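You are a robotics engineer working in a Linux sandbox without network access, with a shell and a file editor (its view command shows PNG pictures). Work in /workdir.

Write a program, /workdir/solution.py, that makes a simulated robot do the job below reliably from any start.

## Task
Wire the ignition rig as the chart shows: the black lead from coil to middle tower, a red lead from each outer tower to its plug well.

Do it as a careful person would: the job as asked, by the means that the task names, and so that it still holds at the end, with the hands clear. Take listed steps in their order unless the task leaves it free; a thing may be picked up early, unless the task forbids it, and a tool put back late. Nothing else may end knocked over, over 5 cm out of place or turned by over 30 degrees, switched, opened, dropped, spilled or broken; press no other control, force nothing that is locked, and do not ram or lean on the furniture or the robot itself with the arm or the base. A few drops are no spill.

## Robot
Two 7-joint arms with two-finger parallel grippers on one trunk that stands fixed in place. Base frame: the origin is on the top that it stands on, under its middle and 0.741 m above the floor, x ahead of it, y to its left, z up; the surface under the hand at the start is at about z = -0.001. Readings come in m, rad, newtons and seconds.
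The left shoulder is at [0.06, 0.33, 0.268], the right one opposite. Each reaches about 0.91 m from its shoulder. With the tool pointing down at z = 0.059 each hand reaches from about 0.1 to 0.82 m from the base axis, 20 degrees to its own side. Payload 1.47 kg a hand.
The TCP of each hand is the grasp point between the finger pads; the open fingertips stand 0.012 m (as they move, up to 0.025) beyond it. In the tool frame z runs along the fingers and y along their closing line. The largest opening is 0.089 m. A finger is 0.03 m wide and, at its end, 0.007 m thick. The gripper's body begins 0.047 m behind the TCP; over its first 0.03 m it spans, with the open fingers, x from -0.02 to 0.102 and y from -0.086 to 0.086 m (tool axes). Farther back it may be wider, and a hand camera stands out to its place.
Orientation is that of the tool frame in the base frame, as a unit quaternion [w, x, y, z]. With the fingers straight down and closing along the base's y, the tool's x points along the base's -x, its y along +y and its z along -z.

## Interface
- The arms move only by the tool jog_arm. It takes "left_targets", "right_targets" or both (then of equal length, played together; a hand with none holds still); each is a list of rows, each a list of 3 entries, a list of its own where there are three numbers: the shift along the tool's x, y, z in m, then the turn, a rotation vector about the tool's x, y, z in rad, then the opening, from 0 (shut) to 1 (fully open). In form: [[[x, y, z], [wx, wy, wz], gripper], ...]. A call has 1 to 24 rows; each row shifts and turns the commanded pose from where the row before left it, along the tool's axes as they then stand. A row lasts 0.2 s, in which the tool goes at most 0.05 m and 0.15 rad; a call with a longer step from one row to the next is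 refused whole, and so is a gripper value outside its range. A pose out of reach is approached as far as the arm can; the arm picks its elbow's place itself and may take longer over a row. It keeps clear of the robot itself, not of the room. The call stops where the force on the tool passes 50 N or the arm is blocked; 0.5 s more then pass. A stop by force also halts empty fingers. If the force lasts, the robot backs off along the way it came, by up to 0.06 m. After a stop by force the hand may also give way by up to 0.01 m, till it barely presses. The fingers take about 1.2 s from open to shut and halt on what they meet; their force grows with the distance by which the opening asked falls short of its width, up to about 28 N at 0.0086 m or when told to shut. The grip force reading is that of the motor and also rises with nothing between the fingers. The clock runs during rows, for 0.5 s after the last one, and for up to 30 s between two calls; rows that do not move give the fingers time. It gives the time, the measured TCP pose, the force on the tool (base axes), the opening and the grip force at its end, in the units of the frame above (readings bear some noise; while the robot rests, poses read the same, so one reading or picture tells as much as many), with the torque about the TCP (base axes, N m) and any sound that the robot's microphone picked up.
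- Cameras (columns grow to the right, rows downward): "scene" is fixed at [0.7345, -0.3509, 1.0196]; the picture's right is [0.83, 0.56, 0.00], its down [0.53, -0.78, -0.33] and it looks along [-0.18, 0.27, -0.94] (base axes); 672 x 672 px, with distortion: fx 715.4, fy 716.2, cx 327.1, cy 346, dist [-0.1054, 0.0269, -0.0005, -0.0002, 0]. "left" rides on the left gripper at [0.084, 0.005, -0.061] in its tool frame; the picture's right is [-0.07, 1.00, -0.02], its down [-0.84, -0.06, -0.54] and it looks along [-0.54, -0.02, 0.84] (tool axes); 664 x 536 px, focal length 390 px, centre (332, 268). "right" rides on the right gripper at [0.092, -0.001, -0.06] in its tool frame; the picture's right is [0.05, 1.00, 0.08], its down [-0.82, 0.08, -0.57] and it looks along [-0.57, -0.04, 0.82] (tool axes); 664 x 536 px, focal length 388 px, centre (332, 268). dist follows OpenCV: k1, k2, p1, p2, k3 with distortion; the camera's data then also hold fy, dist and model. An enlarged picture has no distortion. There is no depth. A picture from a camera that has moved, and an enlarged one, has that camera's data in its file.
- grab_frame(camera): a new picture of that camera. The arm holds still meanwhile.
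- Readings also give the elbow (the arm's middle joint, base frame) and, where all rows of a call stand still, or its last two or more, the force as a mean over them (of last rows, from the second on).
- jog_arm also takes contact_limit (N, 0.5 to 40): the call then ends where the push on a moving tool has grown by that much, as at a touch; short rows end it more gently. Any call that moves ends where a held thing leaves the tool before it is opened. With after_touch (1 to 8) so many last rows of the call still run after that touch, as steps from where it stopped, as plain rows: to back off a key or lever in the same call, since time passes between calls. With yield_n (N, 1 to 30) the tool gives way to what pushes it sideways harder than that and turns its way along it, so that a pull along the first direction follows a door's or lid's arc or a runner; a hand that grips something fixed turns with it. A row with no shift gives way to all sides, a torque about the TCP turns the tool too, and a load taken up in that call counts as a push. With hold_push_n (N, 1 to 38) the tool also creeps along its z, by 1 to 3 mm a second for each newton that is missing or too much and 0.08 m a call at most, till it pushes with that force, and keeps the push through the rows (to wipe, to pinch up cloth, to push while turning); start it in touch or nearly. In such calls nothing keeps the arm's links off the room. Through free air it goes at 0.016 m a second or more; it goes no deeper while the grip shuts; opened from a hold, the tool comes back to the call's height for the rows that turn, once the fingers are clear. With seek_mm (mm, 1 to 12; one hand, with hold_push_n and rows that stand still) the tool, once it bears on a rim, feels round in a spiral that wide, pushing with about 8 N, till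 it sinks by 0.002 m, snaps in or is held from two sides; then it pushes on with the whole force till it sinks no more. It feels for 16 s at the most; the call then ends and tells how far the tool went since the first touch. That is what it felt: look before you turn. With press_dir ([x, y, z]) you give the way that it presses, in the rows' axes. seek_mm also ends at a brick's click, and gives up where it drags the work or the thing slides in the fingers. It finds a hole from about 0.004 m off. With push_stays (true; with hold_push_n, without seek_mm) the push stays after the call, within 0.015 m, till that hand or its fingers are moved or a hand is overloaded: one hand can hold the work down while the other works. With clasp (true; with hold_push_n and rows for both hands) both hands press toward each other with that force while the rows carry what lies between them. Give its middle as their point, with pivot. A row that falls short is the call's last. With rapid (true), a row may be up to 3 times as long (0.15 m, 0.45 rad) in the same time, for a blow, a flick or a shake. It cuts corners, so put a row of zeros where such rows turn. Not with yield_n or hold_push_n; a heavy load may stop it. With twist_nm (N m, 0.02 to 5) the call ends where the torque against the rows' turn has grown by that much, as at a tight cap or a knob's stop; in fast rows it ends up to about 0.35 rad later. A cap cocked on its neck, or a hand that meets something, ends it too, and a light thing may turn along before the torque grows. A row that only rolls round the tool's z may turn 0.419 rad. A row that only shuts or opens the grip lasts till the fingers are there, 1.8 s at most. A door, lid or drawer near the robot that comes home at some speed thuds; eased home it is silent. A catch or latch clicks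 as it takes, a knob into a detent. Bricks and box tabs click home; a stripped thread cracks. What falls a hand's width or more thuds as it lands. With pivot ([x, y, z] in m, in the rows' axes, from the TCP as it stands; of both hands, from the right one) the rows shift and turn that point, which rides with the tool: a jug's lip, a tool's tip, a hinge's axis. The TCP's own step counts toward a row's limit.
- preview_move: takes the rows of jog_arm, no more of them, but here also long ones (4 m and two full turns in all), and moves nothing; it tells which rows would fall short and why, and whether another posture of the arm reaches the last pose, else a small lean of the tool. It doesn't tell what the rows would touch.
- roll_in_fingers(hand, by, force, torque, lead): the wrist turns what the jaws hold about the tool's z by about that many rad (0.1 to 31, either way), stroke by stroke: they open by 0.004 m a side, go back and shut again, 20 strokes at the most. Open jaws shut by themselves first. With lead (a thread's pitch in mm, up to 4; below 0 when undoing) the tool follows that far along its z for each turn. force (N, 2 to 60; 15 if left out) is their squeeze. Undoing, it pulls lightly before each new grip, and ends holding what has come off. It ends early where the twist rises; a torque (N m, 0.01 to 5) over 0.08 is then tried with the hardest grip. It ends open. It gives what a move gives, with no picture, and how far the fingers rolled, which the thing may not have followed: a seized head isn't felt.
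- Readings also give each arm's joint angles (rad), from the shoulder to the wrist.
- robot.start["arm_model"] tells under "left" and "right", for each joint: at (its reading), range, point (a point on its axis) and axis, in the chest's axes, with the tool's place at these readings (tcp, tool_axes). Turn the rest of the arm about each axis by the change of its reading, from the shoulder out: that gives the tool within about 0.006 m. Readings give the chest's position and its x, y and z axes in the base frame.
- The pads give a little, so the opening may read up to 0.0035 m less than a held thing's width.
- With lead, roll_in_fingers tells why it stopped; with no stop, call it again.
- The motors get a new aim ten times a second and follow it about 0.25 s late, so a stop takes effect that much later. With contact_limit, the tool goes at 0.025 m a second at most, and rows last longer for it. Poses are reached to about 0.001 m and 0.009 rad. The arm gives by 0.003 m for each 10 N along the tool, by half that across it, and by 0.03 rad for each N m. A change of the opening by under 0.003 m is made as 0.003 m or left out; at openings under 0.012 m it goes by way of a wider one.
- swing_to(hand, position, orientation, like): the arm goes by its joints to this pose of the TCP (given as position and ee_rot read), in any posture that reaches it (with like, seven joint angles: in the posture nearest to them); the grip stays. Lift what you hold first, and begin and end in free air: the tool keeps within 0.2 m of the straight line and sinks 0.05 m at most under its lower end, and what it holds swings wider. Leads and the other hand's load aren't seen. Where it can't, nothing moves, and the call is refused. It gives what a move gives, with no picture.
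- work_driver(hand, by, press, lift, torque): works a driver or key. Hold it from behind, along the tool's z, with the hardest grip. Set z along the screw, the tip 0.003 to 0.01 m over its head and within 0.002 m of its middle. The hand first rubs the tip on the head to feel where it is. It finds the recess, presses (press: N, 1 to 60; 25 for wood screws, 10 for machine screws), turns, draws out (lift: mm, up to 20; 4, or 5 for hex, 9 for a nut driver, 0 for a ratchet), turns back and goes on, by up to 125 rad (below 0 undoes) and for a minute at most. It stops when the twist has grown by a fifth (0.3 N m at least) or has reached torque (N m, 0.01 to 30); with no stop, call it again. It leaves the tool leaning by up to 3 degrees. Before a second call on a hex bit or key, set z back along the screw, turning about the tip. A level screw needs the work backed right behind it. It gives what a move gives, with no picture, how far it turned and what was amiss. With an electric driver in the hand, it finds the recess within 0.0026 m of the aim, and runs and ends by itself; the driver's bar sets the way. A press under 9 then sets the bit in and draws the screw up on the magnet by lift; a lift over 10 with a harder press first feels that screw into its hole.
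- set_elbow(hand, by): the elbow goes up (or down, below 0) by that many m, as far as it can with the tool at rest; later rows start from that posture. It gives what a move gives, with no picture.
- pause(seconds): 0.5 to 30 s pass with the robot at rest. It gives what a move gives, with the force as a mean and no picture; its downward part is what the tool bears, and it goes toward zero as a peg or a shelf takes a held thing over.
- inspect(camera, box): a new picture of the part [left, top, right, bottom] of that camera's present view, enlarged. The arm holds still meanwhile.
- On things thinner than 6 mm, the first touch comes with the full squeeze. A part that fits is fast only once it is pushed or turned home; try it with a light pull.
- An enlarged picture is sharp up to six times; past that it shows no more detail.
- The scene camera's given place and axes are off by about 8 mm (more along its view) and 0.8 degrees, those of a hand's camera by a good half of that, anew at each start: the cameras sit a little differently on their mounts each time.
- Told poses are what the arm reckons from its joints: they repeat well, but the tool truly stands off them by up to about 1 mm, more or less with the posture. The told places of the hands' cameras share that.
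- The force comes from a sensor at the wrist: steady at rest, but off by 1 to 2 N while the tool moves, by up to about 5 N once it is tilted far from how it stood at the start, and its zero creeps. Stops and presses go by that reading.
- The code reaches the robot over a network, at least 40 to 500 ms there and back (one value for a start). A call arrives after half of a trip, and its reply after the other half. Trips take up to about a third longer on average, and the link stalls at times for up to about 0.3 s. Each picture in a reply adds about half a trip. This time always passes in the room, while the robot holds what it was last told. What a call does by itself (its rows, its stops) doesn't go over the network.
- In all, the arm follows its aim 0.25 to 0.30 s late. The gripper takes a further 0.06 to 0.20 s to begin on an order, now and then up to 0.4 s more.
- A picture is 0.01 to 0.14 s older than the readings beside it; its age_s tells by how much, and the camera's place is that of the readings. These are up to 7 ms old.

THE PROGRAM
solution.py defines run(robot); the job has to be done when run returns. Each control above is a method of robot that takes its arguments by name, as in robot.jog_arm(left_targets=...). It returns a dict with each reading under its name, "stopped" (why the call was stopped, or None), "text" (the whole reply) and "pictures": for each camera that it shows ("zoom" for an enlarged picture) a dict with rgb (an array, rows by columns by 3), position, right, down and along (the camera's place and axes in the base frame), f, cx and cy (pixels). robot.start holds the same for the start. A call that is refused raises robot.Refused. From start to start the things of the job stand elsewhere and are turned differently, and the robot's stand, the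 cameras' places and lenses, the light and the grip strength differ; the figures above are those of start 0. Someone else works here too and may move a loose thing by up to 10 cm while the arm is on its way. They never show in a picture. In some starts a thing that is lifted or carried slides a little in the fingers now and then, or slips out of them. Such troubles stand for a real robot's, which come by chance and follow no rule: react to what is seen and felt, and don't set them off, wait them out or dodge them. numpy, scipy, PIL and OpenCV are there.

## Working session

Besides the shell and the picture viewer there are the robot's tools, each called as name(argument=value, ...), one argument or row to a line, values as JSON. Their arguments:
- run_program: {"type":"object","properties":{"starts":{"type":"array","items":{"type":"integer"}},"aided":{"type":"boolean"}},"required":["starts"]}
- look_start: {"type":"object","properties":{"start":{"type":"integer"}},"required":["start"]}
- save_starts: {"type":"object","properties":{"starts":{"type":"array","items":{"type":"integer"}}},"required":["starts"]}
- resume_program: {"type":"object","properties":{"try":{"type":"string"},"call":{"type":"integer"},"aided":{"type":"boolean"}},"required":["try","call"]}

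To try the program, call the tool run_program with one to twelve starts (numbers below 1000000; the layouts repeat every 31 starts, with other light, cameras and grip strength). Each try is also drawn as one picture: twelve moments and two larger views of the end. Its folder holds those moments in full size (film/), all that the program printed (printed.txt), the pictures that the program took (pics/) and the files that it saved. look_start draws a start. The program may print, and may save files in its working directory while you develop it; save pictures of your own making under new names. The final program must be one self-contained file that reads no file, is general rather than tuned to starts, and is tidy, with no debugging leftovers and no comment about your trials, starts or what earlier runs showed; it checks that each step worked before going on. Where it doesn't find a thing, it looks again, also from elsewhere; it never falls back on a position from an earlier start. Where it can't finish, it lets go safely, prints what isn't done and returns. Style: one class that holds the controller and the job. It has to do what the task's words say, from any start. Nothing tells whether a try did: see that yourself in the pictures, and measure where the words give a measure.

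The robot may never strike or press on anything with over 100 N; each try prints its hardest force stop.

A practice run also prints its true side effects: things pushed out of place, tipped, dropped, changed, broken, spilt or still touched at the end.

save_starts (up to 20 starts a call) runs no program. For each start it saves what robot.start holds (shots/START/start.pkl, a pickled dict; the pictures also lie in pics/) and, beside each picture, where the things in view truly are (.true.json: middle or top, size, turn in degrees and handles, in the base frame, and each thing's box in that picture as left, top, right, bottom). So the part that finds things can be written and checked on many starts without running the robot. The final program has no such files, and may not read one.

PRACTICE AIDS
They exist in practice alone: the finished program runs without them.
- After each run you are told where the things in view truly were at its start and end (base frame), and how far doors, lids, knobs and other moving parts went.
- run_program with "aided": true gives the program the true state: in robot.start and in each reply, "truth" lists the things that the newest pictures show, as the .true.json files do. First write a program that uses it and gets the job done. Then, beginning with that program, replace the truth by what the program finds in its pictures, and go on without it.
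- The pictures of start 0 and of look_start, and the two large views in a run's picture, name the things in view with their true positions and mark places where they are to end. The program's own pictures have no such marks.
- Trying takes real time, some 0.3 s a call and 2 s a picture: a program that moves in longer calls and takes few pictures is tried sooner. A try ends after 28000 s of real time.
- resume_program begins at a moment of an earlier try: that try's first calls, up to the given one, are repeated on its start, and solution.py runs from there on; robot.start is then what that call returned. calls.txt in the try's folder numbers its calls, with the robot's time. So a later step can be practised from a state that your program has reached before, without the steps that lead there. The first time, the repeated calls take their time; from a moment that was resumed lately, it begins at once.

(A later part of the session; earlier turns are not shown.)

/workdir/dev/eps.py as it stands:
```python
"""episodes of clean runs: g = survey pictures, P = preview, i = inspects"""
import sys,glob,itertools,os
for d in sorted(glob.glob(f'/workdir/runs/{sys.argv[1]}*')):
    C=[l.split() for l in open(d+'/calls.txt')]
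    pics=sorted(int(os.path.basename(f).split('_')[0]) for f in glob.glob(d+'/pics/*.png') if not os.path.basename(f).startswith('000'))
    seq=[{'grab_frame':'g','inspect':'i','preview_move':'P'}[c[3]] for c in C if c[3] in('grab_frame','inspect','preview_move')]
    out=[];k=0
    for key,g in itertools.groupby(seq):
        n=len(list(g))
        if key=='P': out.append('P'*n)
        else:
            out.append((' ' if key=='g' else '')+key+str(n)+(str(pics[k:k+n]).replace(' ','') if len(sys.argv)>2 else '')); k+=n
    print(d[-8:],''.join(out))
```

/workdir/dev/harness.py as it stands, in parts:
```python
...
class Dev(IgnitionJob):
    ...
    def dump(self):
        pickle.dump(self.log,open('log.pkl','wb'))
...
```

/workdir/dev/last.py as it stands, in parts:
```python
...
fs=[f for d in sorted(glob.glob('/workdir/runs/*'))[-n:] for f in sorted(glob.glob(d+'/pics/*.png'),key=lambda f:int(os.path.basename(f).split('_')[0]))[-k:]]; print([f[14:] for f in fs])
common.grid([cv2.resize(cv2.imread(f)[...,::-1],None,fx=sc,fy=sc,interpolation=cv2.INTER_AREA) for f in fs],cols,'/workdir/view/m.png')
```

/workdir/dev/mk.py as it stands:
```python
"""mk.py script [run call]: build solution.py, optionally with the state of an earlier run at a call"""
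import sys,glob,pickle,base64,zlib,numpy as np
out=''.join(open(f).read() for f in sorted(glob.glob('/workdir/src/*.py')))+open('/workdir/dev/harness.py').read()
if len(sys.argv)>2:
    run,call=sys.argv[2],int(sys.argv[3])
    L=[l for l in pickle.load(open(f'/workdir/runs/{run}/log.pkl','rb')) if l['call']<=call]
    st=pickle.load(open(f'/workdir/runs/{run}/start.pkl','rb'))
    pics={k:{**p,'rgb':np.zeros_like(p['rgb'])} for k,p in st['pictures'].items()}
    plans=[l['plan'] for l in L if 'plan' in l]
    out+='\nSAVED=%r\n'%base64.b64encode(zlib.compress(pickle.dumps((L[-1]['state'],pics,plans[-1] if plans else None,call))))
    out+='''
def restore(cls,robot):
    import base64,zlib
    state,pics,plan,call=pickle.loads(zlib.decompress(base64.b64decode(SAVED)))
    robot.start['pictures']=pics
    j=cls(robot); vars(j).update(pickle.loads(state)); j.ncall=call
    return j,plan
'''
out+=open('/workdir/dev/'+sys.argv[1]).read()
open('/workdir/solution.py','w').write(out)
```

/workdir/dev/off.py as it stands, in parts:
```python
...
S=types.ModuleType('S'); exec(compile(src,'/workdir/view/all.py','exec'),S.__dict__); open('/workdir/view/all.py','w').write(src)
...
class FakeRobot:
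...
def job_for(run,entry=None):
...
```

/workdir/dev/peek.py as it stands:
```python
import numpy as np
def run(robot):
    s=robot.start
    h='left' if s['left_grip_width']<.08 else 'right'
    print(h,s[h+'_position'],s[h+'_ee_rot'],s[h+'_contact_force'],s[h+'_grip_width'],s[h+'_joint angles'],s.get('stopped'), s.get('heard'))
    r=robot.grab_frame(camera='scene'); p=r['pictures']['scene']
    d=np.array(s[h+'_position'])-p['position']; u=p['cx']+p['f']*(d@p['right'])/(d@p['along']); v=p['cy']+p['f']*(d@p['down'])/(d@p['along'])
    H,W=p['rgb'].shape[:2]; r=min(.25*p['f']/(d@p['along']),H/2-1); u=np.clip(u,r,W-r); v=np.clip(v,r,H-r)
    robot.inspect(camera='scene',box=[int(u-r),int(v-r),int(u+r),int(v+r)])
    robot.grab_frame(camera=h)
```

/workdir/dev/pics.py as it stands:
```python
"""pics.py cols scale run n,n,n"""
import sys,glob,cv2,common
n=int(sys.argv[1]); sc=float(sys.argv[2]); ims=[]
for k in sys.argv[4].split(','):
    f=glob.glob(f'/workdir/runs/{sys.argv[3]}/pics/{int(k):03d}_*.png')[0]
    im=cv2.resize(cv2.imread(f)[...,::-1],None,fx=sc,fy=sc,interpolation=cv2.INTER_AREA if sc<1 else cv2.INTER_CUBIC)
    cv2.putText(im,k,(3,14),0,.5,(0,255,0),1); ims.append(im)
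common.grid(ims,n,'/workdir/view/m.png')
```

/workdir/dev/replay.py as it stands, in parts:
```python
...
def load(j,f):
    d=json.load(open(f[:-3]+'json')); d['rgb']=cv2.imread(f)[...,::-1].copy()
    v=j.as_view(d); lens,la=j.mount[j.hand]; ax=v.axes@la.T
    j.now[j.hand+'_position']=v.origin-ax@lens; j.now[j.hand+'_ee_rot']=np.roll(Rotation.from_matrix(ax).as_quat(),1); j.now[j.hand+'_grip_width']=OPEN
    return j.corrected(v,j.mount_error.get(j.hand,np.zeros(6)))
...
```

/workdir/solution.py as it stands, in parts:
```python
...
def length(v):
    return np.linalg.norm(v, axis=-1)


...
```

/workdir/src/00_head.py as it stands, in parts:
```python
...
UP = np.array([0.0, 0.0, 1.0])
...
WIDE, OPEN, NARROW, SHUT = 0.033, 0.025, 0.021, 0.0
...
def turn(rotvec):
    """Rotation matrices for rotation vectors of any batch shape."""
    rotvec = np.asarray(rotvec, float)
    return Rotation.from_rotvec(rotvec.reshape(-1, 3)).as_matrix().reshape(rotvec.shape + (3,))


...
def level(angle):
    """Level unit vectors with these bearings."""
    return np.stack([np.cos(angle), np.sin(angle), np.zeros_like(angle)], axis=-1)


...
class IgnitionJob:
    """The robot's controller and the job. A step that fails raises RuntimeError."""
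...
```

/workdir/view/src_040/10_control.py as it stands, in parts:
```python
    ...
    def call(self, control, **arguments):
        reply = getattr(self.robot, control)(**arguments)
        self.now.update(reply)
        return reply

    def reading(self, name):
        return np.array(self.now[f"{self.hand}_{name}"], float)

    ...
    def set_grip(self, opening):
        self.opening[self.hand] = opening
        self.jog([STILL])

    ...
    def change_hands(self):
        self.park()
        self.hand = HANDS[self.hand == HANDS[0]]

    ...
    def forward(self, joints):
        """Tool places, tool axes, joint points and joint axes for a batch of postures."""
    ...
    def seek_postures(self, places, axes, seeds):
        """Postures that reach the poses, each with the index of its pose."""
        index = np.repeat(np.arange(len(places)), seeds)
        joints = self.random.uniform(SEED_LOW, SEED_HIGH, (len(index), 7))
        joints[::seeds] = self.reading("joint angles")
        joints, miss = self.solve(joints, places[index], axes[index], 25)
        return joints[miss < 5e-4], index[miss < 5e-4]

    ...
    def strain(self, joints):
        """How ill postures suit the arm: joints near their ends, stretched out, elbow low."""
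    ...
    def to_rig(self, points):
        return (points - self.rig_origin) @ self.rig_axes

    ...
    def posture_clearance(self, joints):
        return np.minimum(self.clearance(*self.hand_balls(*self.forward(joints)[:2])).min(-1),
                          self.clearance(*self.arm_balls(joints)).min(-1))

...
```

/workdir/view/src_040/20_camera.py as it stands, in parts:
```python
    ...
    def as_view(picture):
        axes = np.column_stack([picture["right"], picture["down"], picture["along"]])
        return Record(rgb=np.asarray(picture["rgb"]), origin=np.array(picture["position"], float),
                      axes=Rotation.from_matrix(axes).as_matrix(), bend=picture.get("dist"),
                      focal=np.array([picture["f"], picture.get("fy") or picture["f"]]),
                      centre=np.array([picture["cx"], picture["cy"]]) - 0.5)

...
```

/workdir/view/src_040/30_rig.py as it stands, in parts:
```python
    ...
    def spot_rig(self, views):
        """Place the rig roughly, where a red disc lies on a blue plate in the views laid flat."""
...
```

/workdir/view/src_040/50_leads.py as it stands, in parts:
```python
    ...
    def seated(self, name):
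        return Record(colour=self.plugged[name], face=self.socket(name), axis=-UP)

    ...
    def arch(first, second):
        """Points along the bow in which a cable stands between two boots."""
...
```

```bash
cd /workdir/dev && cat t_309.py | head -30; cat harness.py; cat > t_326.py <<'EOF'
from off import *
st=pickle.load(open('/workdir/shots/326/start.pkl','rb'))
j=S.IgnitionJob(FakeRobot(st)); j.hand='right'
j.rig_origin=np.array([.545,-.282,.006]); j.rig_axes=turn(np.radians(2.3)*UP)
j.plugged={'coil':'black','middle':'black'}
j.arches['middle']=j.arch(j.seated('coil'),j.seated('middle'))
print('arch top',j.arches['middle'][:,2].max())
q0=np.array([-0.066, 0.466, -0.002, 0.866, 0.405, 1.894, -1.433]); q1=np.array([0.182, 0.471, 0.564, 1.848, 2.611, -0.648, 0.695])
Q=q0+np.linspace(0,1.15,24)[:,None]*(q1-q0)
P,A,_,_=j.forward(Q); C=j.posture_clearance(Q)
for p,a,c in zip(P,A,C.T): print(p,j.to_rig(p),a[:,2],c)
EOF
OMP_NUM_THREADS=1 python t_326.py
```

```text
from t_sweep import *
def job309():
    j=S.IgnitionJob(FakeRobot(common.load(309))); j.hand='right'
    j.rig_origin=np.array([.549,-.267,.001]); j.rig_axes=turn(.005*UP)
    j.plugged={'middle':'black','coil':'black'}
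    j.arches={'middle':j.arch(j.seated('middle'),j.seated('coil'))}
    M=[((.223,-.146),-1),((.704,-.143),1),((.393,-.114),-1),((.873,-.115),1),((.223,-.092),-1),((.703,-.089),1),((.396,-.025),-1),((.873,-.061),1)]
    B=[Record(colour='red',face=np.array([x+.012*s,y,.0095]),axis=np.array([s,0.,0]),body=.9,pin=.8,tied=None,crook=np.inf,urgency=0) for (x,y),s in M]
    B[6].axis=unit(np.array([-1,.35,0]))
    B,_=j.free_ends(B,'red',None)
    return j,B
if __name__=='__main__':
    j,B=job309()
    for k in range(int(sys.argv[1]),int(sys.argv[2])):
        j.random=np.random.default_rng(k)
        p=j.plan([(b,'D') for b in (B if k%2 else [B[5]])]); s=sweep(j,p)
        print(k,p.boot.face,'c%.1f'%p.cost,'side%.0f'%np.degrees(wrapped(p.side-bearing(j.rig_axes[:,0]))),'lean%.0f'%np.degrees(p.draft[1]),fmt(s),p.places[5],flush=True)
        pickle.dump(vars(p),open(f'/tmp/p309_{k}.pkl','wb'))


# ======================= development harness =======================
import pickle, time
class Dev(IgnitionJob):
    def __init__(self, robot):
        self.log=[]; self.t0=time.time(); self.tag='start'; self.ncall=0; self.out=open('say.txt','w')
        pickle.dump(dict(robot.start),open('start.pkl','wb'))
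        super().__init__(robot)
    def say(self,*a):
        print(f"[{self.ncall} t={self.now['t']:.0f} r={time.time()-self.t0:.0f} c={time.process_time():.0f}]",*a,file=self.out,flush=True)
    def call(self, control, **k):
        try: o=super().call(control,**k)
        except self.robot.Refused as e:
            self.say('REFUSED',control,e); raise
        self.ncall+=1
        if hasattr(self,'pg'):
            g,goal,F=self.pg; p,R=self.pose(); F=self.reading('contact_force')-F
            W=R@g.axes; self.trace.append('%.1f,%.1f,%.1f:%.0f,%.0f,%.0f'%(*((p+R@g.face-goal)*[1e3,1e3,0]@W)[:2],(p+R@g.face-goal)[2]*1e3,*(F*[1,1,0]@W)[:2],F[2]))
        if o.get('stopped') or o.get('heard') not in(None,'snap'): self.say(control,'STOP' if o.get('stopped') else '',str(o.get('stopped'))[:110],'| heard',o.get('heard'),'F',self.reading('contact_force'),'at',self.rr(self.pose()[0]))
        if control=='swing_to' and np.abs(self.reading('joint angles')-k['like']).max()>.35: self.say('SWING DIFFERS',np.round(k['like'],2),self.reading('joint angles'))
        for name,p in (o.get('pictures') or {}).items():
            self.log.append(dict(call=self.ncall,tag=self.tag,name=name,cam=k.get('camera'),pic={a:b for a,b in p.items() if a!='rgb'},truth=o.get('truth'),pose=self.pose(),q=self.reading('joint angles'),width=float(self.reading('grip_width')),state=self.state()))
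        return o
    def note(self,kind,**k): self.log.append(dict(kind=kind,call=self.ncall,pose=self.pose(),q=self.reading('joint angles'),width=float(self.reading('grip_width')),state=self.state(),**k))
    def mm(self,v): return np.round(np.asarray(v)*1000,1).tolist()
    def rr(self,v): return np.round(self.to_rig(v)*1000).astype(int).tolist()
    def state(self):
        return pickle.dumps({k:v for k,v in vars(self).items() if k not in('robot','now','log','t0','tag','ncall','out','views')})
    def dump(self):
        pickle.dump(self.log,open('log.pkl','wb'))
    def scene(self,P=None,size=.6):
        tag,self.tag=self.tag,'scene'
        v=self.as_view(self.robot.start['pictures']['scene']); H,W=v.rgb.shape[:2]
        q,d=self.project(v,self.from_rig((0,.05,.12)) if P is None else P); r=min(size/2*v.focal[0]/d,H/2-1,W/2-1); q=np.clip(q,r,np.array([W,H])-r)
        o=self.call('inspect',camera='scene',box=[int(x) for x in(q[0]-r,q[1]-r,q[0]+r,q[1]+r)]); self.tag=tag; return o
    def calibrate(self):
        self.tag='calib'; ok=super().calibrate()
        self.say('calib',ok,self.hand,self.mm(self.rig_origin),round(np.degrees(bearing(self.rig_axes[:,0])),2),self.mm(self.mount_error.get(self.hand,0)))
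        t=[x for l in self.log for x in (l.get('truth') or []) if x['name']=='ignition rig']
        if t: self.say('  rig err',self.mm(self.rig_origin-[*t[0]['centre'][:2],t[0]['foot_top_z'][0]]))
        return ok
    def spot_chart(self,view):
        s=super().spot_chart(view); self.say('chart',s and (self.rr(self.stand[0]),round(float(self.stand[1]),2)),[(self.rr(np.array(x['centre'])),x['yaw'],x['tilt']) for x in self.now.get('truth') or [] if 'chart' in x['name']]); return s
    def match_figures(self,*a):
        m=super().match_figures(*a); self.say(m.argmax(1)+1,m.max(1).round(2)); return m
    def read_chart(self):
        self.tag='chart'; return super().read_chart()
    def set_grip(self,o):
        super().set_grip(o)
        if self.tag=='cc': self.say('cc grip',self.reading('grip_width'),self.reading('contact_force'),self.reading('joint angles')); self.picture(); self.scene(self.pose()[0]-.1*UP,.8)
    def carry_chart(self,*a):
        self.tag='cc'; self.note('cc',args=a); super().carry_chart(*a); self.say('carried chart'); self.scene(self.pose()[0]-.1*UP,.8); self.tag='chart'
    def follow_rig(self):
        o=self.rig_origin; super().follow_rig()
        if length(o-self.rig_origin)>1e-6: self.say('RIG MOVED',self.mm(self.rig_origin-o))
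    def look_round(self,boot):
        self.say('LOOK ROUND',boot.colour,self.rr(boot.face)); return super().look_round(boot)
    def take_stock(self):
        n=set(self.plugged); super().take_stock()
        if n!=set(self.plugged): self.say('CAME OUT',n-set(self.plugged))
    def true_boot(self,P):
        t=[x for x in self.now.get('truth') or [] if 'boot' in x['name']]
        return min(t,key=lambda x:length(x['centre']-P)) if t else None
    def plan(self,choices,refused=()):
        self.note('plan',choices=choices); p=super().plan(choices,refused); r=self.rr
        self.say('PLAN',p.socket,r(p.boot.face),'c%.1f'%p.cost,'g%.0f/%.1f/%.0f'%(np.degrees(p.draft[1]),*p.draft[2:4]*1e3),'r%.0f'%np.degrees(p.draft[4]),'side%.0f'%np.degrees(wrapped(p.side-bearing(self.rig_axes[:,0]))),'' if p.boot.tied else r(p.landing)[:2])
        return p
    def can_follow(self,poses):
        ok=super().can_follow(poses)
        if not ok or self.ncall<45: self.say('preview',ok,self.now['text'][:200])
        return ok
    def press(self,grip,goal):
        p,R=self.pose(); at=np.round((p+R@grip.face-goal)@R@grip.axes*1e3,1).tolist(); self.trace=[]; self.pg=(grip,goal,self.reading('contact_force')); r=super().press(grip,goal); t=self.trace; del self.trace,self.pg
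        self.say('press',r[0],at,'%.1f'%(r[1]*1e3),*(t if not r[0] else [len(t),t[0],t[-3] if len(t)>2 else ''])); return r

    def way_clear(self,*a):
        s=super().way_clear(*a)
        if length(s)>1e-4: self.say('shove',self.mm(s@self.rig_axes))
        return s
    def pick(self,plan,boot):
        self.tag='pick'; self.note('pick',plan=plan,boot=boot); ok=super().pick(plan,boot); w=self.reading('grip_width')
        (ok and .0155<w<.0175) or self.say('odd width' if ok else 'PICK FAILED',w); self.tag='picked'; self.picture(); return ok
    def carry(self,plan):
        self.tag='carry'; ok=super().carry(plan); ok or self.say('CARRY FAILED',self.reading('grip_width'),'dq %.2f'%abs(self.reading('joint angles')-plan.postures[-2]).max()); return ok
    def plug(self,plan):
        self.tag='plug'; self.note('plug',plan=plan); ok=super().plug(plan); p,R=self.pose()
        self.say('PLUGGED' if ok else 'PLUG FAILED',plan.socket); return ok
    def survey(self,*a):
        self.tag='survey'; return super().survey(*a)
    def free_ends(self,boots,colour,tied):
        B,sure=super().free_ends(boots,colour,tied); self.dump()
        self.say('free',colour,tied,len(B),'' if sure else 'UNSURE',*[(self.rr(self.middle(b)),'t%d'%np.degrees(np.arccos(-b.axis[2])),'%.2f/%.2f'%(b.body,b.pin)) for b in B if tied or not self.lies_flat(b)],'TRUE',[(x['name'][0],self.rr(np.array(x['centre'])),x['tilt']) for x in self.now.get('truth') or [] if 'boot' in x['name'] and 2<x['tilt']<87])
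        return B,sure
    def confirm(self,boot):
        self.tag='confirm'; self.note('confirm',boot=boot); b=super().confirm(boot); t=self.true_boot(boot.face); self.tag='pick'
        self.say('confirm',b and ('moved',self.mm(self.middle(b)-self.middle(boot)),'%.2f/%.2f'%(b.body,b.pin),'t%d'%np.degrees(np.arccos(-b.axis[2]))),t and ('err',self.mm(self.middle(b or boot)-t['centre']),t['tilt'])); return b
    def gauge(self,grip,colour):
        self.tag='gauge'; g=super().gauge(grip,colour); p,R=self.pose(); t=self.true_boot(p); self.tag='plug'
        self.say('gauge',g and (self.mm((g.face-grip.face)@grip.axes),'%.0fdeg %.2f/%.2f'%(np.degrees((g.axes[:,2]@grip.axes)[0]),g.body,g.pin)),t and g and ('err',self.mm((g.face-.012*g.axes[:,2]-R.T@(t['centre']-p))@grip.axes),'tilt',t['tilt'])); return g
    def let_go(self,*a,**k):
        r=super().let_go(*a,**k); self.scene(); return r
arch top 0.26173701368019736
[ 0.609 -0.265  0.43 ] [0.064 0.014 0.424] [-0.077  0.379 -0.922] [0.05  0.036]
[ 0.632 -0.223  0.434] [0.089 0.056 0.428] [-0.016  0.494 -0.869] [0.05  0.036]
[ 0.652 -0.183  0.441] [0.111 0.095 0.435] [ 0.041  0.604 -0.796] [0.05  0.036]
[ 0.671 -0.147  0.451] [0.131 0.13  0.445] [ 0.094  0.702 -0.706] [0.05  0.036]
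[ 0.688 -0.116  0.461] [0.149 0.161 0.455] [ 0.148  0.782 -0.605] [0.05  0.036]
[ 0.704 -0.09   0.471] [0.167 0.185 0.465] [ 0.205  0.841 -0.5  ] [0.05  0.036]
[ 0.72  -0.071  0.478] [0.183 0.204 0.472] [ 0.267  0.878 -0.398] [0.05  0.036]
[ 0.734 -0.057  0.48 ] [0.198 0.218 0.474] [ 0.335  0.892 -0.305] [0.05  0.036]
[ 0.748 -0.047  0.477] [0.212 0.226 0.471] [ 0.407  0.884 -0.23 ] [0.05  0.036]
[ 0.76  -0.042  0.466] [0.224 0.231 0.46 ] [ 0.483  0.857 -0.178] [0.05  0.036]
[ 0.768 -0.04   0.449] [0.233 0.233 0.443] [ 0.558  0.815 -0.153] [0.05  0.036]
[ 0.772 -0.04   0.424] [0.237 0.233 0.418] [ 0.628  0.762 -0.158] [0.05  0.036]
[ 0.771 -0.042  0.392] [0.235 0.231 0.386] [ 0.688  0.7   -0.193] [0.05  0.036]
[ 0.763 -0.044  0.355] [0.227 0.229 0.349] [ 0.731  0.633 -0.256] [0.05  0.036]
[ 0.746 -0.046  0.314] [0.21  0.227 0.308] [ 0.752  0.563 -0.343] [0.05  0.036]
[ 0.721 -0.049  0.271] [0.185 0.225 0.265] [ 0.746  0.492 -0.448] [0.05  0.036]
[ 0.687 -0.052  0.228] [0.151 0.224 0.222] [ 0.711  0.421 -0.563] [0.05  0.036]
[ 0.644 -0.056  0.188] [0.108 0.222 0.182] [ 0.644  0.35  -0.681] [0.05  0.036]
[ 0.593 -0.061  0.152] [0.057 0.219 0.146] [ 0.546  0.277 -0.791] [0.05  0.036]
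[ 0.535 -0.067  0.123] [-0.001  0.216  0.117] [ 0.42   0.203 -0.884] [0.05  0.036]
[ 0.473 -0.074  0.103] [-0.063  0.211  0.097] [ 0.271  0.127 -0.954] [0.05  0.036]
[ 0.408 -0.082  0.093] [-0.129  0.205  0.087] [ 0.105  0.048 -0.993] [0.05  0.036]
[ 0.343 -0.092  0.093] [-0.194  0.198  0.087] [-0.07  -0.034 -0.997] [0.05  0.036]
[ 0.28  -0.104  0.103] [-0.257  0.189  0.097] [-0.246 -0.117 -0.962] [0.05  0.036]
```

```bash
cd /workdir/dev && cat > run_swings.py <<'EOF'
def run(robot):
    j=IgnitionJob(robot); out=[]
    rng=np.random.default_rng(int(robot.start['right_position'][0]*1e4)); j.random=rng
    j.spot_rig([j.as_view(p) for p in robot.start['pictures'].values()])
    j.hand='left' if j.rig_origin[1]<0 else 'right'; j.change_hands(); j.set_grip(OPEN)
    side=1 if j.hand=='left' else -1
    while len(out)<160:
        place=rng.uniform([.3,0,.3],[.78,.45,.6])*[1,side,1]
        axes=turn(level(rng.uniform(0,7))*rng.uniform(0,1.2))@turn(rng.uniform(0,7)*UP)@np.diag([-1.,1,-1])
        q,_=j.seek_postures(place[None],axes[None],12)
        if len(q): q=q[j.strain(q)<1.5]
        if not len(q): continue
        q=q[rng.integers(len(q))]; q0=j.reading('joint angles')
        t0=j.call('pause',seconds=.5)['t']
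        try:
            r=j.call('swing_to',hand=j.hand,position=place.tolist(),orientation=np.roll(Rotation.from_matrix(axes).as_quat(),1).tolist(),like=q.tolist()); txt=r['text']; dt=r['t']-t0
        except robot.Refused as e: txt='REFUSED '+str(e); dt=np.nan
        out.append((q0,q,j.reading('joint angles'),dt,txt))
    pickle.dump((j.hand,out),open('swings.pkl','wb')); pickle.dump(dict(robot.start),open('start.pkl','wb'))
EOF
python mk.py run_swings.py
```

```text
(no output)
```

run_program(
  starts=[326,330],
)

```text
start 326: the program ran to its end; ended at 739 s after 324 calls; force stops 0; side effects: none; picture: runs/044_start326/film.png
truly, at the start (base frame, m): coil lead middle [0.541, -0.186, 0.01]; black lead boot middle [0.382, -0.192, 0.014], turned 94.0 degrees; black lead boot middle [0.701, -0.179, 0.014], turned -91.0 degrees; red plug lead middle [0.456, -0.162, 0.01]; red lead boot middle [0.216, -0.172, 0.014], turned -93.0 degrees; red lead boot middle [0.695, -0.152, 0.014], turned -97.0 degrees; red plug lead middle [0.624, -0.128, 0.01]; red lead boot middle [0.384, -0.138, 0.014], turned -111.0 degrees; red lead boot middle [0.864, -0.118, 0.014], turned 108.0 degrees; red plug lead middle [0.453, -0.108, 0.01]; red lead boot middle [0.213, -0.118, 0.014], turned -93.0 degrees; red lead boot middle [0.693, -0.098, 0.014], turned -97.0 degrees; red plug lead middle [0.622, -0.074, 0.01]; red lead boot middle [0.382, -0.084, 0.014], turned -111.0 degrees; red lead boot middle [0.862, -0.065, 0.014], turned 108.0 degrees; ignition rig middle [0.545, -0.282, 0.061], turned 2.0 degrees
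truly, at the end (base frame, m): coil lead middle [0.541, -0.186, 0.01]; black lead boot middle [0.382, -0.192, 0.014], turned 94.0 degrees; black lead boot middle [0.701, -0.179, 0.014], turned -91.0 degrees; red plug lead middle [0.456, -0.162, 0.01]; red lead boot middle [0.216, -0.172, 0.014], turned -93.0 degrees; red lead boot middle [0.695, -0.152, 0.014], turned -97.0 degrees; red plug lead middle [0.624, -0.128, 0.01]; red lead boot middle [0.384, -0.138, 0.014], turned -111.0 degrees; red lead boot middle [0.864, -0.118, 0.014], turned 108.0 degrees; red plug lead middle [0.453, -0.108, 0.01]; red lead boot middle [0.213, -0.118, 0.014], turned -93.0 degrees; red lead boot middle [0.693, -0.098, 0.014], turned -97.0 degrees; red plug lead middle [0.622, -0.074, 0.01]; red lead boot middle [0.382, -0.084, 0.014], turned -111.0 degrees; red lead boot middle [0.862, -0.065, 0.014], turned 108.0 degrees; ignition chart middle [0.543, 0.276, 0.13], turned 2.0 degrees

start 330: the program ran to its end; ended at 857 s after 324 calls; force stops 0; side effects: none; picture: runs/044_start330/film.png
truly, at the start (base frame, m): coil lead middle [0.574, 0.212, 0.011]; black lead boot middle [0.734, 0.213, 0.015], turned -87.0 degrees; black lead boot middle [0.414, 0.21, 0.015], turned 87.0 degrees; red plug lead middle [0.659, 0.185, 0.011]; red lead boot middle [0.899, 0.187, 0.015], turned 84.0 degrees; red lead boot middle [0.419, 0.183, 0.015], turned 79.0 degrees; red plug lead middle [0.49, 0.157, 0.011]; red lead boot middle [0.73, 0.159, 0.015], turned 71.0 degrees; red lead boot middle [0.25, 0.155, 0.015], turned -73.0 degrees; red plug lead middle [0.66, 0.131, 0.011]; red lead boot middle [0.9, 0.133, 0.015], turned 84.0 degrees; red lead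 boot middle [0.42, 0.129, 0.015], turned 79.0 degrees; red plug lead middle [0.49, 0.103, 0.011]; red lead boot middle [0.73, 0.105, 0.015], turned 71.0 degrees; red lead boot middle [0.25, 0.101, 0.015], turned -72.0 degrees; ignition rig middle [0.573, 0.308, 0.063], turned -180.0 degrees
truly, at the end (base frame, m): coil lead middle [0.574, 0.212, 0.011]; black lead boot middle [0.734, 0.213, 0.015], turned -87.0 degrees; black lead boot middle [0.414, 0.21, 0.015], turned 87.0 degrees; red plug lead middle [0.659, 0.185, 0.011]; red lead boot middle [0.899, 0.187, 0.015], turned 84.0 degrees; red lead boot middle [0.419, 0.183, 0.015], turned 79.0 degrees; red plug lead middle [0.49, 0.157, 0.011]; red lead boot middle [0.73, 0.159, 0.015], turned 71.0 degrees; red lead boot middle [0.25, 0.155, 0.015], turned -73.0 degrees; red plug lead middle [0.66, 0.131, 0.011]; red lead boot middle [0.9, 0.133, 0.015], turned 84.0 degrees; red lead boot middle [0.42, 0.129, 0.015], turned 79.0 degrees; red plug lead middle [0.49, 0.103, 0.011]; red lead boot middle [0.73, 0.105, 0.015], turned 71.0 degrees; red lead boot middle [0.25, 0.101, 0.015], turned -72.0 degrees; ignition board middle [0.574, 0.236, 0.003], turned -180.0 degrees
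```

View /workdir/runs/040_start333/film.png

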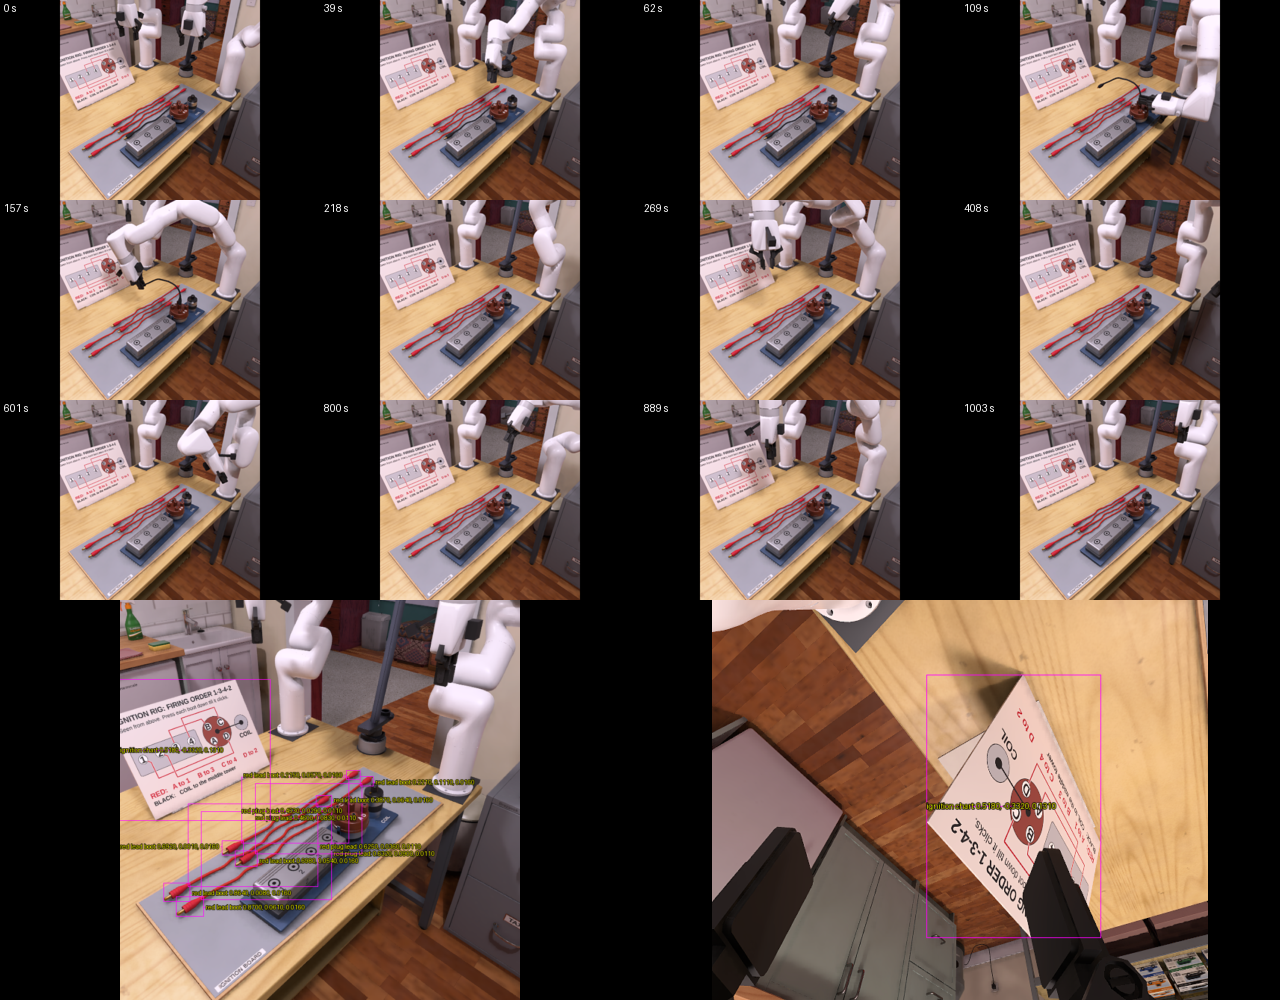

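View /workdir/runs/040_start330/film.png

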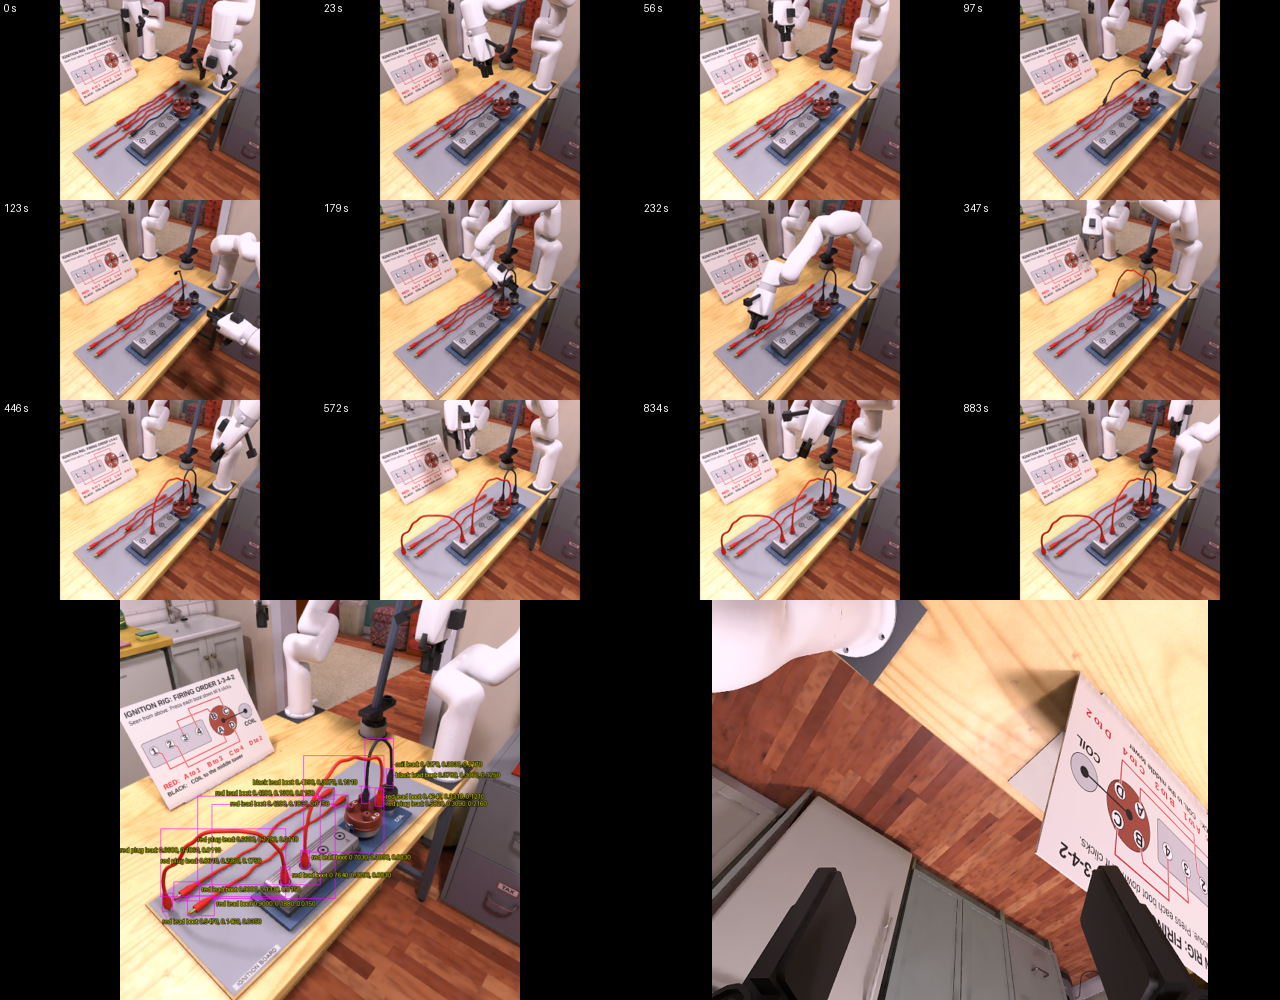

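```bash
cd /workdir && cat src/*.py > solution.py; python dev/eps.py 040_start333 1 | cut -c1-400; python dev/eps.py 040_start330 1 | cut -c1-900; sed -n 40,125p runs/040_start333/calls.txt | awk '{printf "%s:%s:%s  ",$1,$2,substr($4,1,4)}'; cd dev; cat > t_swings.py <<'EOF'
from off import *
rows=[]
for run in sys.argv[1:]:
    j=job_for(run); j.hand,out=pickle.load(open(f'/workdir/runs/{run}/swings.pkl','rb'))
    for q0,q,q1,dt,txt in out:
        e=q if np.isnan(dt) else q1
        Q=np.linspace(q0,e,41); P=j.forward(Q)[0]
        line=np.linspace(P[0],P[-1],60); det=length(P[:,None]-line).min(1).max(); sink=min(P[0,2],P[-1,2])-P[:,2].min()
        det2=length(P-np.linspace(P[0],P[-1],41)).max()
        rows.append((abs(e-q0).max(),length(np.diff(P,axis=0)).sum(),det,det2,sink,dt,abs(q1-q).max()))
        if np.isnan(dt): print(np.round(rows[-1],2),txt[:200])
R=np.array(rows); print(out[0][4][:400])
import matplotlib; matplotlib.use('Agg'); import matplotlib.pyplot as plt
f,a=plt.subplots(1,2,figsize=(13,6))
bad=(R[:,2]>.2)|(R[:,4]>.05); diff=R[:,6]>.35
for m,c in((~bad&~diff,'g'),(bad&~diff,'r'),(diff,'b')): a[0].plot(R[m,0],R[m,5],c+'.'); a[1].plot(R[m,2],R[m,5]-R[m,0],c+'.')
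plt.savefig('/workdir/view/m.png',dpi=80)
np.save('/tmp/R.npy',R)
EOF
OMP_NUM_THREADS=1 python t_swings.py 044_start326 044_start330
```

```text
start333  g11[9,13,17,20,24,28,31,35,39,43,47]Pi2[52,66] g4[83,87,90,94]Pi1[99] g99[113,116,119,123,126,130,133,137,141,152,156,160,163,166,170,174,177,180,184,188,191,194,197,201,204,207,210,214,217,220,223,227,230,233,236,246,249,253,256,259,262,265,269,272,275,278,282,285,288,291,295,306,309,312,315,320,324,327,330,334,337,340,343,347,352,355,358,362,365,368,371,374,377,380,383,387,390,393,396,
start330  g11[9,13,17,20,24,28,32,36,40,43,47]Pi2[52,67] g4[84,88,91,95]Pi2[100,107] g4[123,126,130,133]Pi1[138] g4[149,153,156,159]Pi2[164,176] g4[191,194,197,200]Pi2[205,211] g8[229,232,235,238,242,245,249,252]Pi2[258,267] g36[285,288,291,294,297,302,306,309,313,316,319,322,326,329,332,335,339,342,345,348,352,355,358,361,364,368,372,376,379,383,386,389,393,396,399,402]
40:80.1:prev  41:80.4:insp  42:82.6:jog_  43:85.3:jog_  44:86.7:jog_  45:88.8:jog_  46:90.3:jog_  47:91.7:jog_  48:93.2:jog_  49:96.9:jog_  50:102.3:jog_  51:102.7:insp  52:104.4:jog_  53:105.8:jog_  54:107.3:jog_  55:108.8:jog_  56:110.2:jog_  57:111.7:jog_  58:113.2:jog_  59:114.6:jog_  60:116.3:jog_  61:117.8:jog_  62:120.8:jog_  63:123.8:swin  64:125.0:jog_  65:125.3:grab  66:127.3:swin  67:128.6:jog_  68:128.9:grab  69:130.8:swin  70:132.1:jog_  71:132.4:grab  72:134.8:swin  73:136.0:jog_  74:136.4:grab  75:148.4:swin  76:149.7:jog_  77:150.1:prev  78:150.4:insp  79:152.6:jog_  80:155.2:jog_  81:156.9:jog_  82:159.2:jog_  83:163.8:jog_  84:165.5:jog_  85:168.0:jog_  86:170.8:jog_  87:173.6:swin  88:174.9:jog_  89:175.2:grab  90:177.2:swin  91:178.4:jog_  92:178.8:grab  93:180.6:swin  94:181.9:jog_  95:182.2:grab  96:184.4:swin  97:185.7:jog_  98:186.0:grab  99:189.4:swin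  100:190.7:jog_  101:191.0:grab  102:194.5:swin  103:195.8:jog_  104:196.1:grab  105:199.7:swin  106:200.9:jog_  107:201.3:grab  108:204.0:swin  109:205.2:jog_  110:205.6:grab  111:217.6:swin  112:219.2:jog_  113:219.5:grab  114:221.6:jog_  115:224.2:swin  116:225.8:jog_  117:228.2:jog_  118:229.3:swin  119:230.9:jog_  120:237.3:swin  121:238.6:jog_  122:238.9:grab  123:242.3:swin  124:243.5:jog_  125:243.8:grab  t: 13.7
left_position: [0.5925, 0.0907, 0.4952]
left_ee_rot: [0.447, -0.013, 0.894, 0.029]
left_contact_force: [0.2, 0.3, -0.4]
left_moment: [0.0, -0.01, -0.03]
left_grip_width: 0.0244
left_grasp_force: 0.0
left_joint angles: [0.426, 0.494, 0.557, 0.824, 2.145, -1.288, 0.866]
left_elbow: [0.2109, 0.2309, 0.5051]
right_position: [0.2505, -0.2994, 0.3992]
right_ee_rot: [0.001, 0.383, 0.924, 0.0]
rigTraceback (most recent call last):
  File "/workdir/dev/t_swings.py", line 13, in <module>
    import matplotlib; matplotlib.use('Agg'); import matplotlib.pyplot as plt
    ^^^^^^^^^^^^^^^^^
ModuleNotFoundError: No module named 'matplotlib'
```

```bash
cd /workdir/dev && python - <<'EOF'
s=open('t_swings.py').read()
i=s.index('import matplotlib')
s=s[:i].replace("; print(out[0][4][:400])","")+'''
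bad=(R[:,2]>.2)|(R[:,4]>.05); diff=R[:,6]>.35
im=np.full((500,1300,3),255,np.uint8)
for r,b,d in zip(R,bad,diff):
    if np.isnan(r[5]): continue
    c=(255,0,0) if d else (0,0,255) if b else (0,160,0)
    cv2.circle(im,(int(r[0]*100),int(500-r[5]*50)),2,c,-1); cv2.circle(im,(650+int(r[2]*1500),int(350-(r[5]-r[0])*50)),2,c,-1)
for x in (0,.1,.2,.3): cv2.line(im,(650+int(x*1500),0),(650+int(x*1500),500),(200,200,200))
cv2.imwrite('/workdir/view/m.png',im); np.save('/tmp/R.npy',R); print(len(R),bad.sum(),diff.sum())
'''
open('t_swings.py','w').write(s)
EOF
OMP_NUM_THREADS=1 python t_swings.py 044_start326 044_start330
```

```text
320 44 18
```

View /workdir/view/m.png

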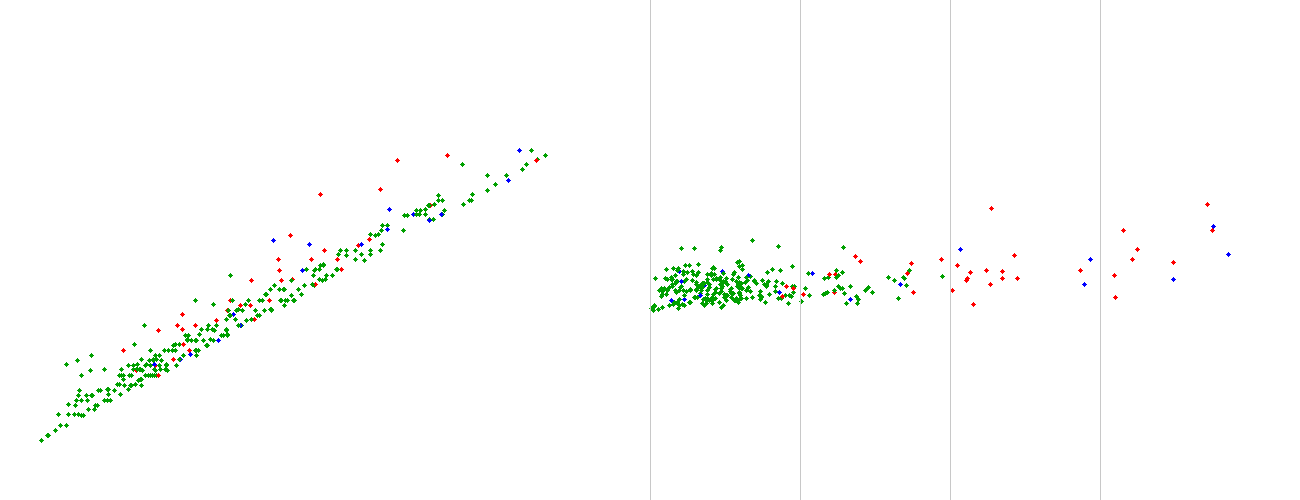

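```bash
cd /workdir/dev && cat > t_swings2.py <<'EOF'
from off import *
for run in sys.argv[1:]:
    j=job_for(run); j.hand,out=pickle.load(open(f'/workdir/runs/{run}/swings.pkl','rb'))
    rows=[];DP=[];DQ=[]
    for q0,q,q1,dt,txt in out:
        Q=np.linspace(q0,q1,41); P=j.forward(Q)[0]
        line=np.linspace(P[0],P[-1],60); det=length(P[:,None]-line).min(1).max(); sink=min(P[0,2],P[-1,2])-P[:,2].min()
        det2=length(P-np.linspace(P[0],P[-1],41)).max()
        rows.append((abs(q1-q0).max(),det,det2,sink,dt,abs(q1-q).max())); DP.append(length(np.diff(P,axis=0))); DQ.append(abs(q1-q0).max()/40)
    R=np.array(rows); DP=np.array(DP); DQ=np.array(DQ)[:,None]; good=(R[:,1]<.15)&(R[:,3]<.03)
    best=None
    for mode in ('sum','max','tot'):
      for w in np.arange(.7,1.4,.02):
        for v in np.arange(.1,.6,.01):
            T=np.maximum(DQ/w,DP/v); T=T.sum(1) if mode=='sum' else T.max(1)*40 if mode=='max' else np.maximum(DQ[:,0]*40/w,DP.sum(1)/v)
            r=R[:,4]-T; r=r-np.median(r[good]); s=np.mean(abs(r[good]))
            if best is None or s<best[0]: best=(s,mode,w,v,r)
    print(run,best[:4]); r=best[4]
    print('outliers/ bad: dq det det2 sink dt diff | resid')
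    for k in np.argsort(R[:,1]):
        if abs(r[k])>.2 or not good[k]: print(R[k].round(2),round(r[k],2))
EOF
OMP_NUM_THREADS=1 python t_swings2.py 044_start326
```

```text
044_start326 (np.float64(0.07476847867406076), 'sum', np.float64(0.9000000000000001), np.float64(0.4099999999999998))
outliers/ bad: dq det det2 sink dt diff | resid
[0.81 0.03 0.03 0.   2.5  0.05] 0.78
[0.88 0.03 0.04 0.   2.   0.01] 0.2
[3.26 0.05 0.1  0.05 4.5  0.01] 0.05
[1.66 0.05 0.09 0.03 2.7  0.02] 0.03
[1.41 0.06 0.06 0.03 2.4  0.  ] 0.0
[1.34 0.06 0.06 0.   3.1  0.04] 0.78
[2.65 0.06 0.06 0.03 3.8  0.01] 0.03
[2.13 0.06 0.07 0.02 3.9  0.  ] 0.71
[2.07 0.06 0.07 0.03 3.1  0.05] -0.02
[0.9  0.06 0.06 0.   2.6  0.08] 0.62
[4.87 0.07 0.07 0.04 6.2  0.05] -0.04
[4.62 0.09 0.11 0.   6.7  0.01] 0.74
[1.74 0.09 0.09 0.06 2.8  0.04] 0.05
[2.93 0.09 0.09 0.04 4.   0.03] -0.08
[3.26 0.1  0.11 0.03 4.4  0.02] -0.04
[1.89 0.1  0.1  0.07 3.   0.02] 0.08
[3.15 0.12 0.18 0.07 4.3  0.07] -0.03
[3.59 0.12 0.13 0.12 5.1  0.08] 0.29
[1.96 0.13 0.14 0.04 2.9  0.29] -0.1
[1.82 0.14 0.15 0.06 3.7  0.04] 0.79
[1.24 0.14 0.14 0.05 3.   0.01] 0.68
[2.28 0.17 0.27 0.   3.3  0.04] -0.17
[5.08 0.17 0.17 0.   6.4  0.47] -0.07
[3.7  0.17 0.19 0.   5.   0.01] 0.06
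[1.56 0.18 0.18 0.17 2.7  0.01] 0.14
[3.41 0.2  0.25 0.   4.6  0.06] -0.02
[1.59 0.22 0.22 0.   2.5  0.05] -0.09
[2.69 0.23 0.26 0.   4.   0.14] 0.18
[5.36 0.24 0.25 0.   6.8  0.11] 0.02
[4.3  0.29 0.29 0.   5.6  0.82] 0.0
[2.4  0.31 0.31 0.   3.9  0.03] 0.36
[2.54 0.31 0.31 0.   3.6  0.02] -0.11
[2.73 0.38 0.39 0.   5.2  1.3 ] 1.34
[2.3  0.45 0.45 0.   4.   0.08] 0.32
[2.92 0.48 0.49 0.   4.4  0.02] 0.05
```

```bash
cd /workdir/dev && python pics.py 4 0.55 040_start333 66,83,87,94,99,113,116,119
```

```text
(no output)
```

View /workdir/view/m.png

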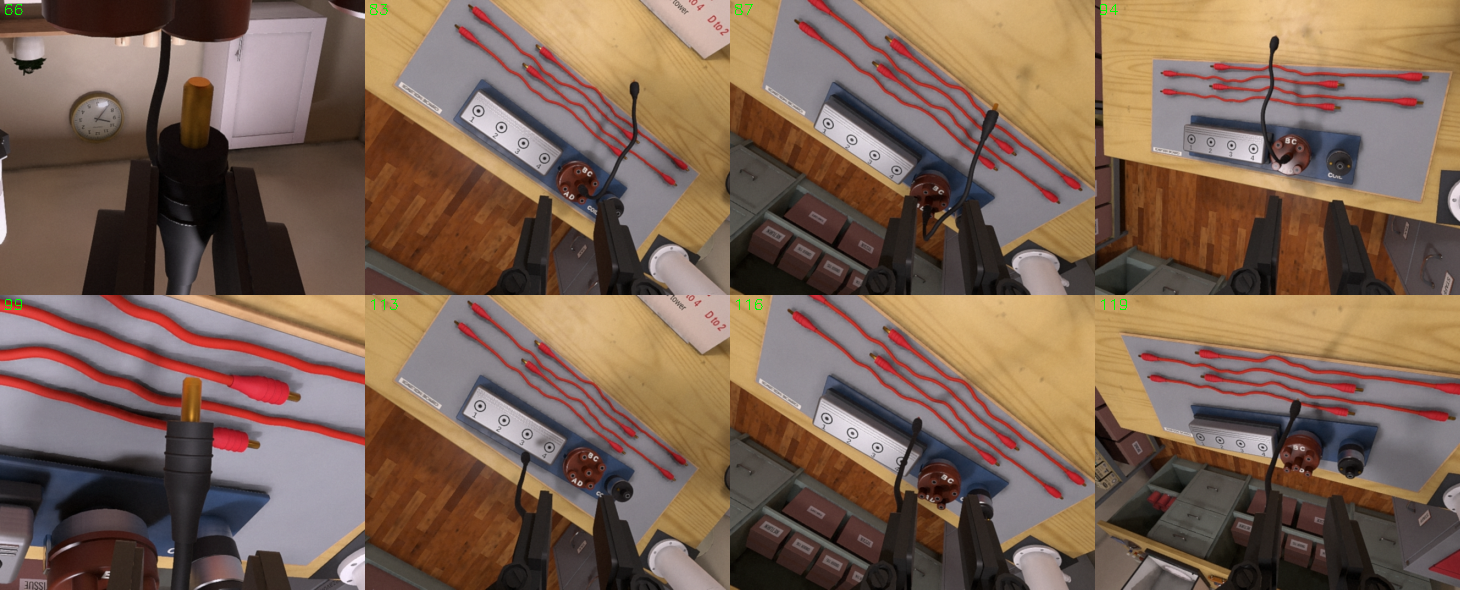

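```bash
cd /workdir && cp dev/peek.py solution.py
```

```text
(no output)
```

resume_program(
  try="040_start333",
  call=83,
)

```text
start 333: the program ran to its end; ended at 165 s after 3 calls; force stops 0; side effects: ig coil lead is still touched; picture: runs/045_start333/film.png
truly, at the start (base frame, m): coil lead middle [0.551, 0.127, 0.012]; black lead boot middle [0.709, 0.108, 0.016], turned -94.0 degrees; black lead boot middle [0.392, 0.145, 0.016], turned 80.0 degrees; red plug lead middle [0.632, 0.09, 0.011]; red lead boot middle [0.87, 0.061, 0.016], turned 77.0 degrees; red lead boot middle [0.393, 0.118, 0.016], turned 72.0 degrees; red plug lead middle [0.46, 0.083, 0.011]; red lead boot middle [0.698, 0.054, 0.016], turned 64.0 degrees; red lead boot middle [0.221, 0.111, 0.016], turned -80.0 degrees; red plug lead middle [0.625, 0.036, 0.011]; red lead boot middle [0.864, 0.008, 0.016], turned 77.0 degrees; red lead boot middle [0.387, 0.064, 0.016], turned 72.0 degrees; red plug lead middle [0.453, 0.029, 0.011]; red lead boot middle [0.692, 0.001, 0.016], turned 64.0 degrees; red lead boot middle [0.215, 0.057, 0.016], turned -80.0 degrees; ignition chart middle [0.518, -0.332, 0.131], turned 173.0 degrees
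truly, at the end (base frame, m): coil lead middle [0.403, 0.223, 0.205]; black lead boot middle [0.306, 0.177, 0.126], turned -55.0 degrees; black lead boot middle [0.477, 0.232, 0.131], turned 94.0 degrees; red plug lead middle [0.632, 0.09, 0.011]; red lead boot middle [0.87, 0.061, 0.016], turned -77.0 degrees; red lead boot middle [0.393, 0.118, 0.016], turned 83.0 degrees; red plug lead middle [0.46, 0.083, 0.011]; red lead boot middle [0.698, 0.054, 0.016], turned 69.0 degrees; red lead boot middle [0.221, 0.111, 0.016], turned -83.0 degrees; red plug lead middle [0.625, 0.036, 0.011]; red lead boot middle [0.864, 0.008, 0.016], turned 75.0 degrees; red lead boot middle [0.387, 0.064, 0.016], turned 72.0 degrees; red plug lead middle [0.453, 0.029, 0.011]; red lead boot middle [0.692, 0.001, 0.016], turned 69.0 degrees; red lead boot middle [0.215, 0.057, 0.016], turned -83.0 degrees; ignition rig middle [0.562, 0.222, 0.063], turned 173.0 degrees
left [0.3575, 0.2324, 0.1687] [0.483, -0.376, 0.753, 0.241] [0.1, -0.1, 0.1] 0.0 [1.237, -0.136, -0.225, 2.66, -1.051, 1.44, -0.56] None None
```

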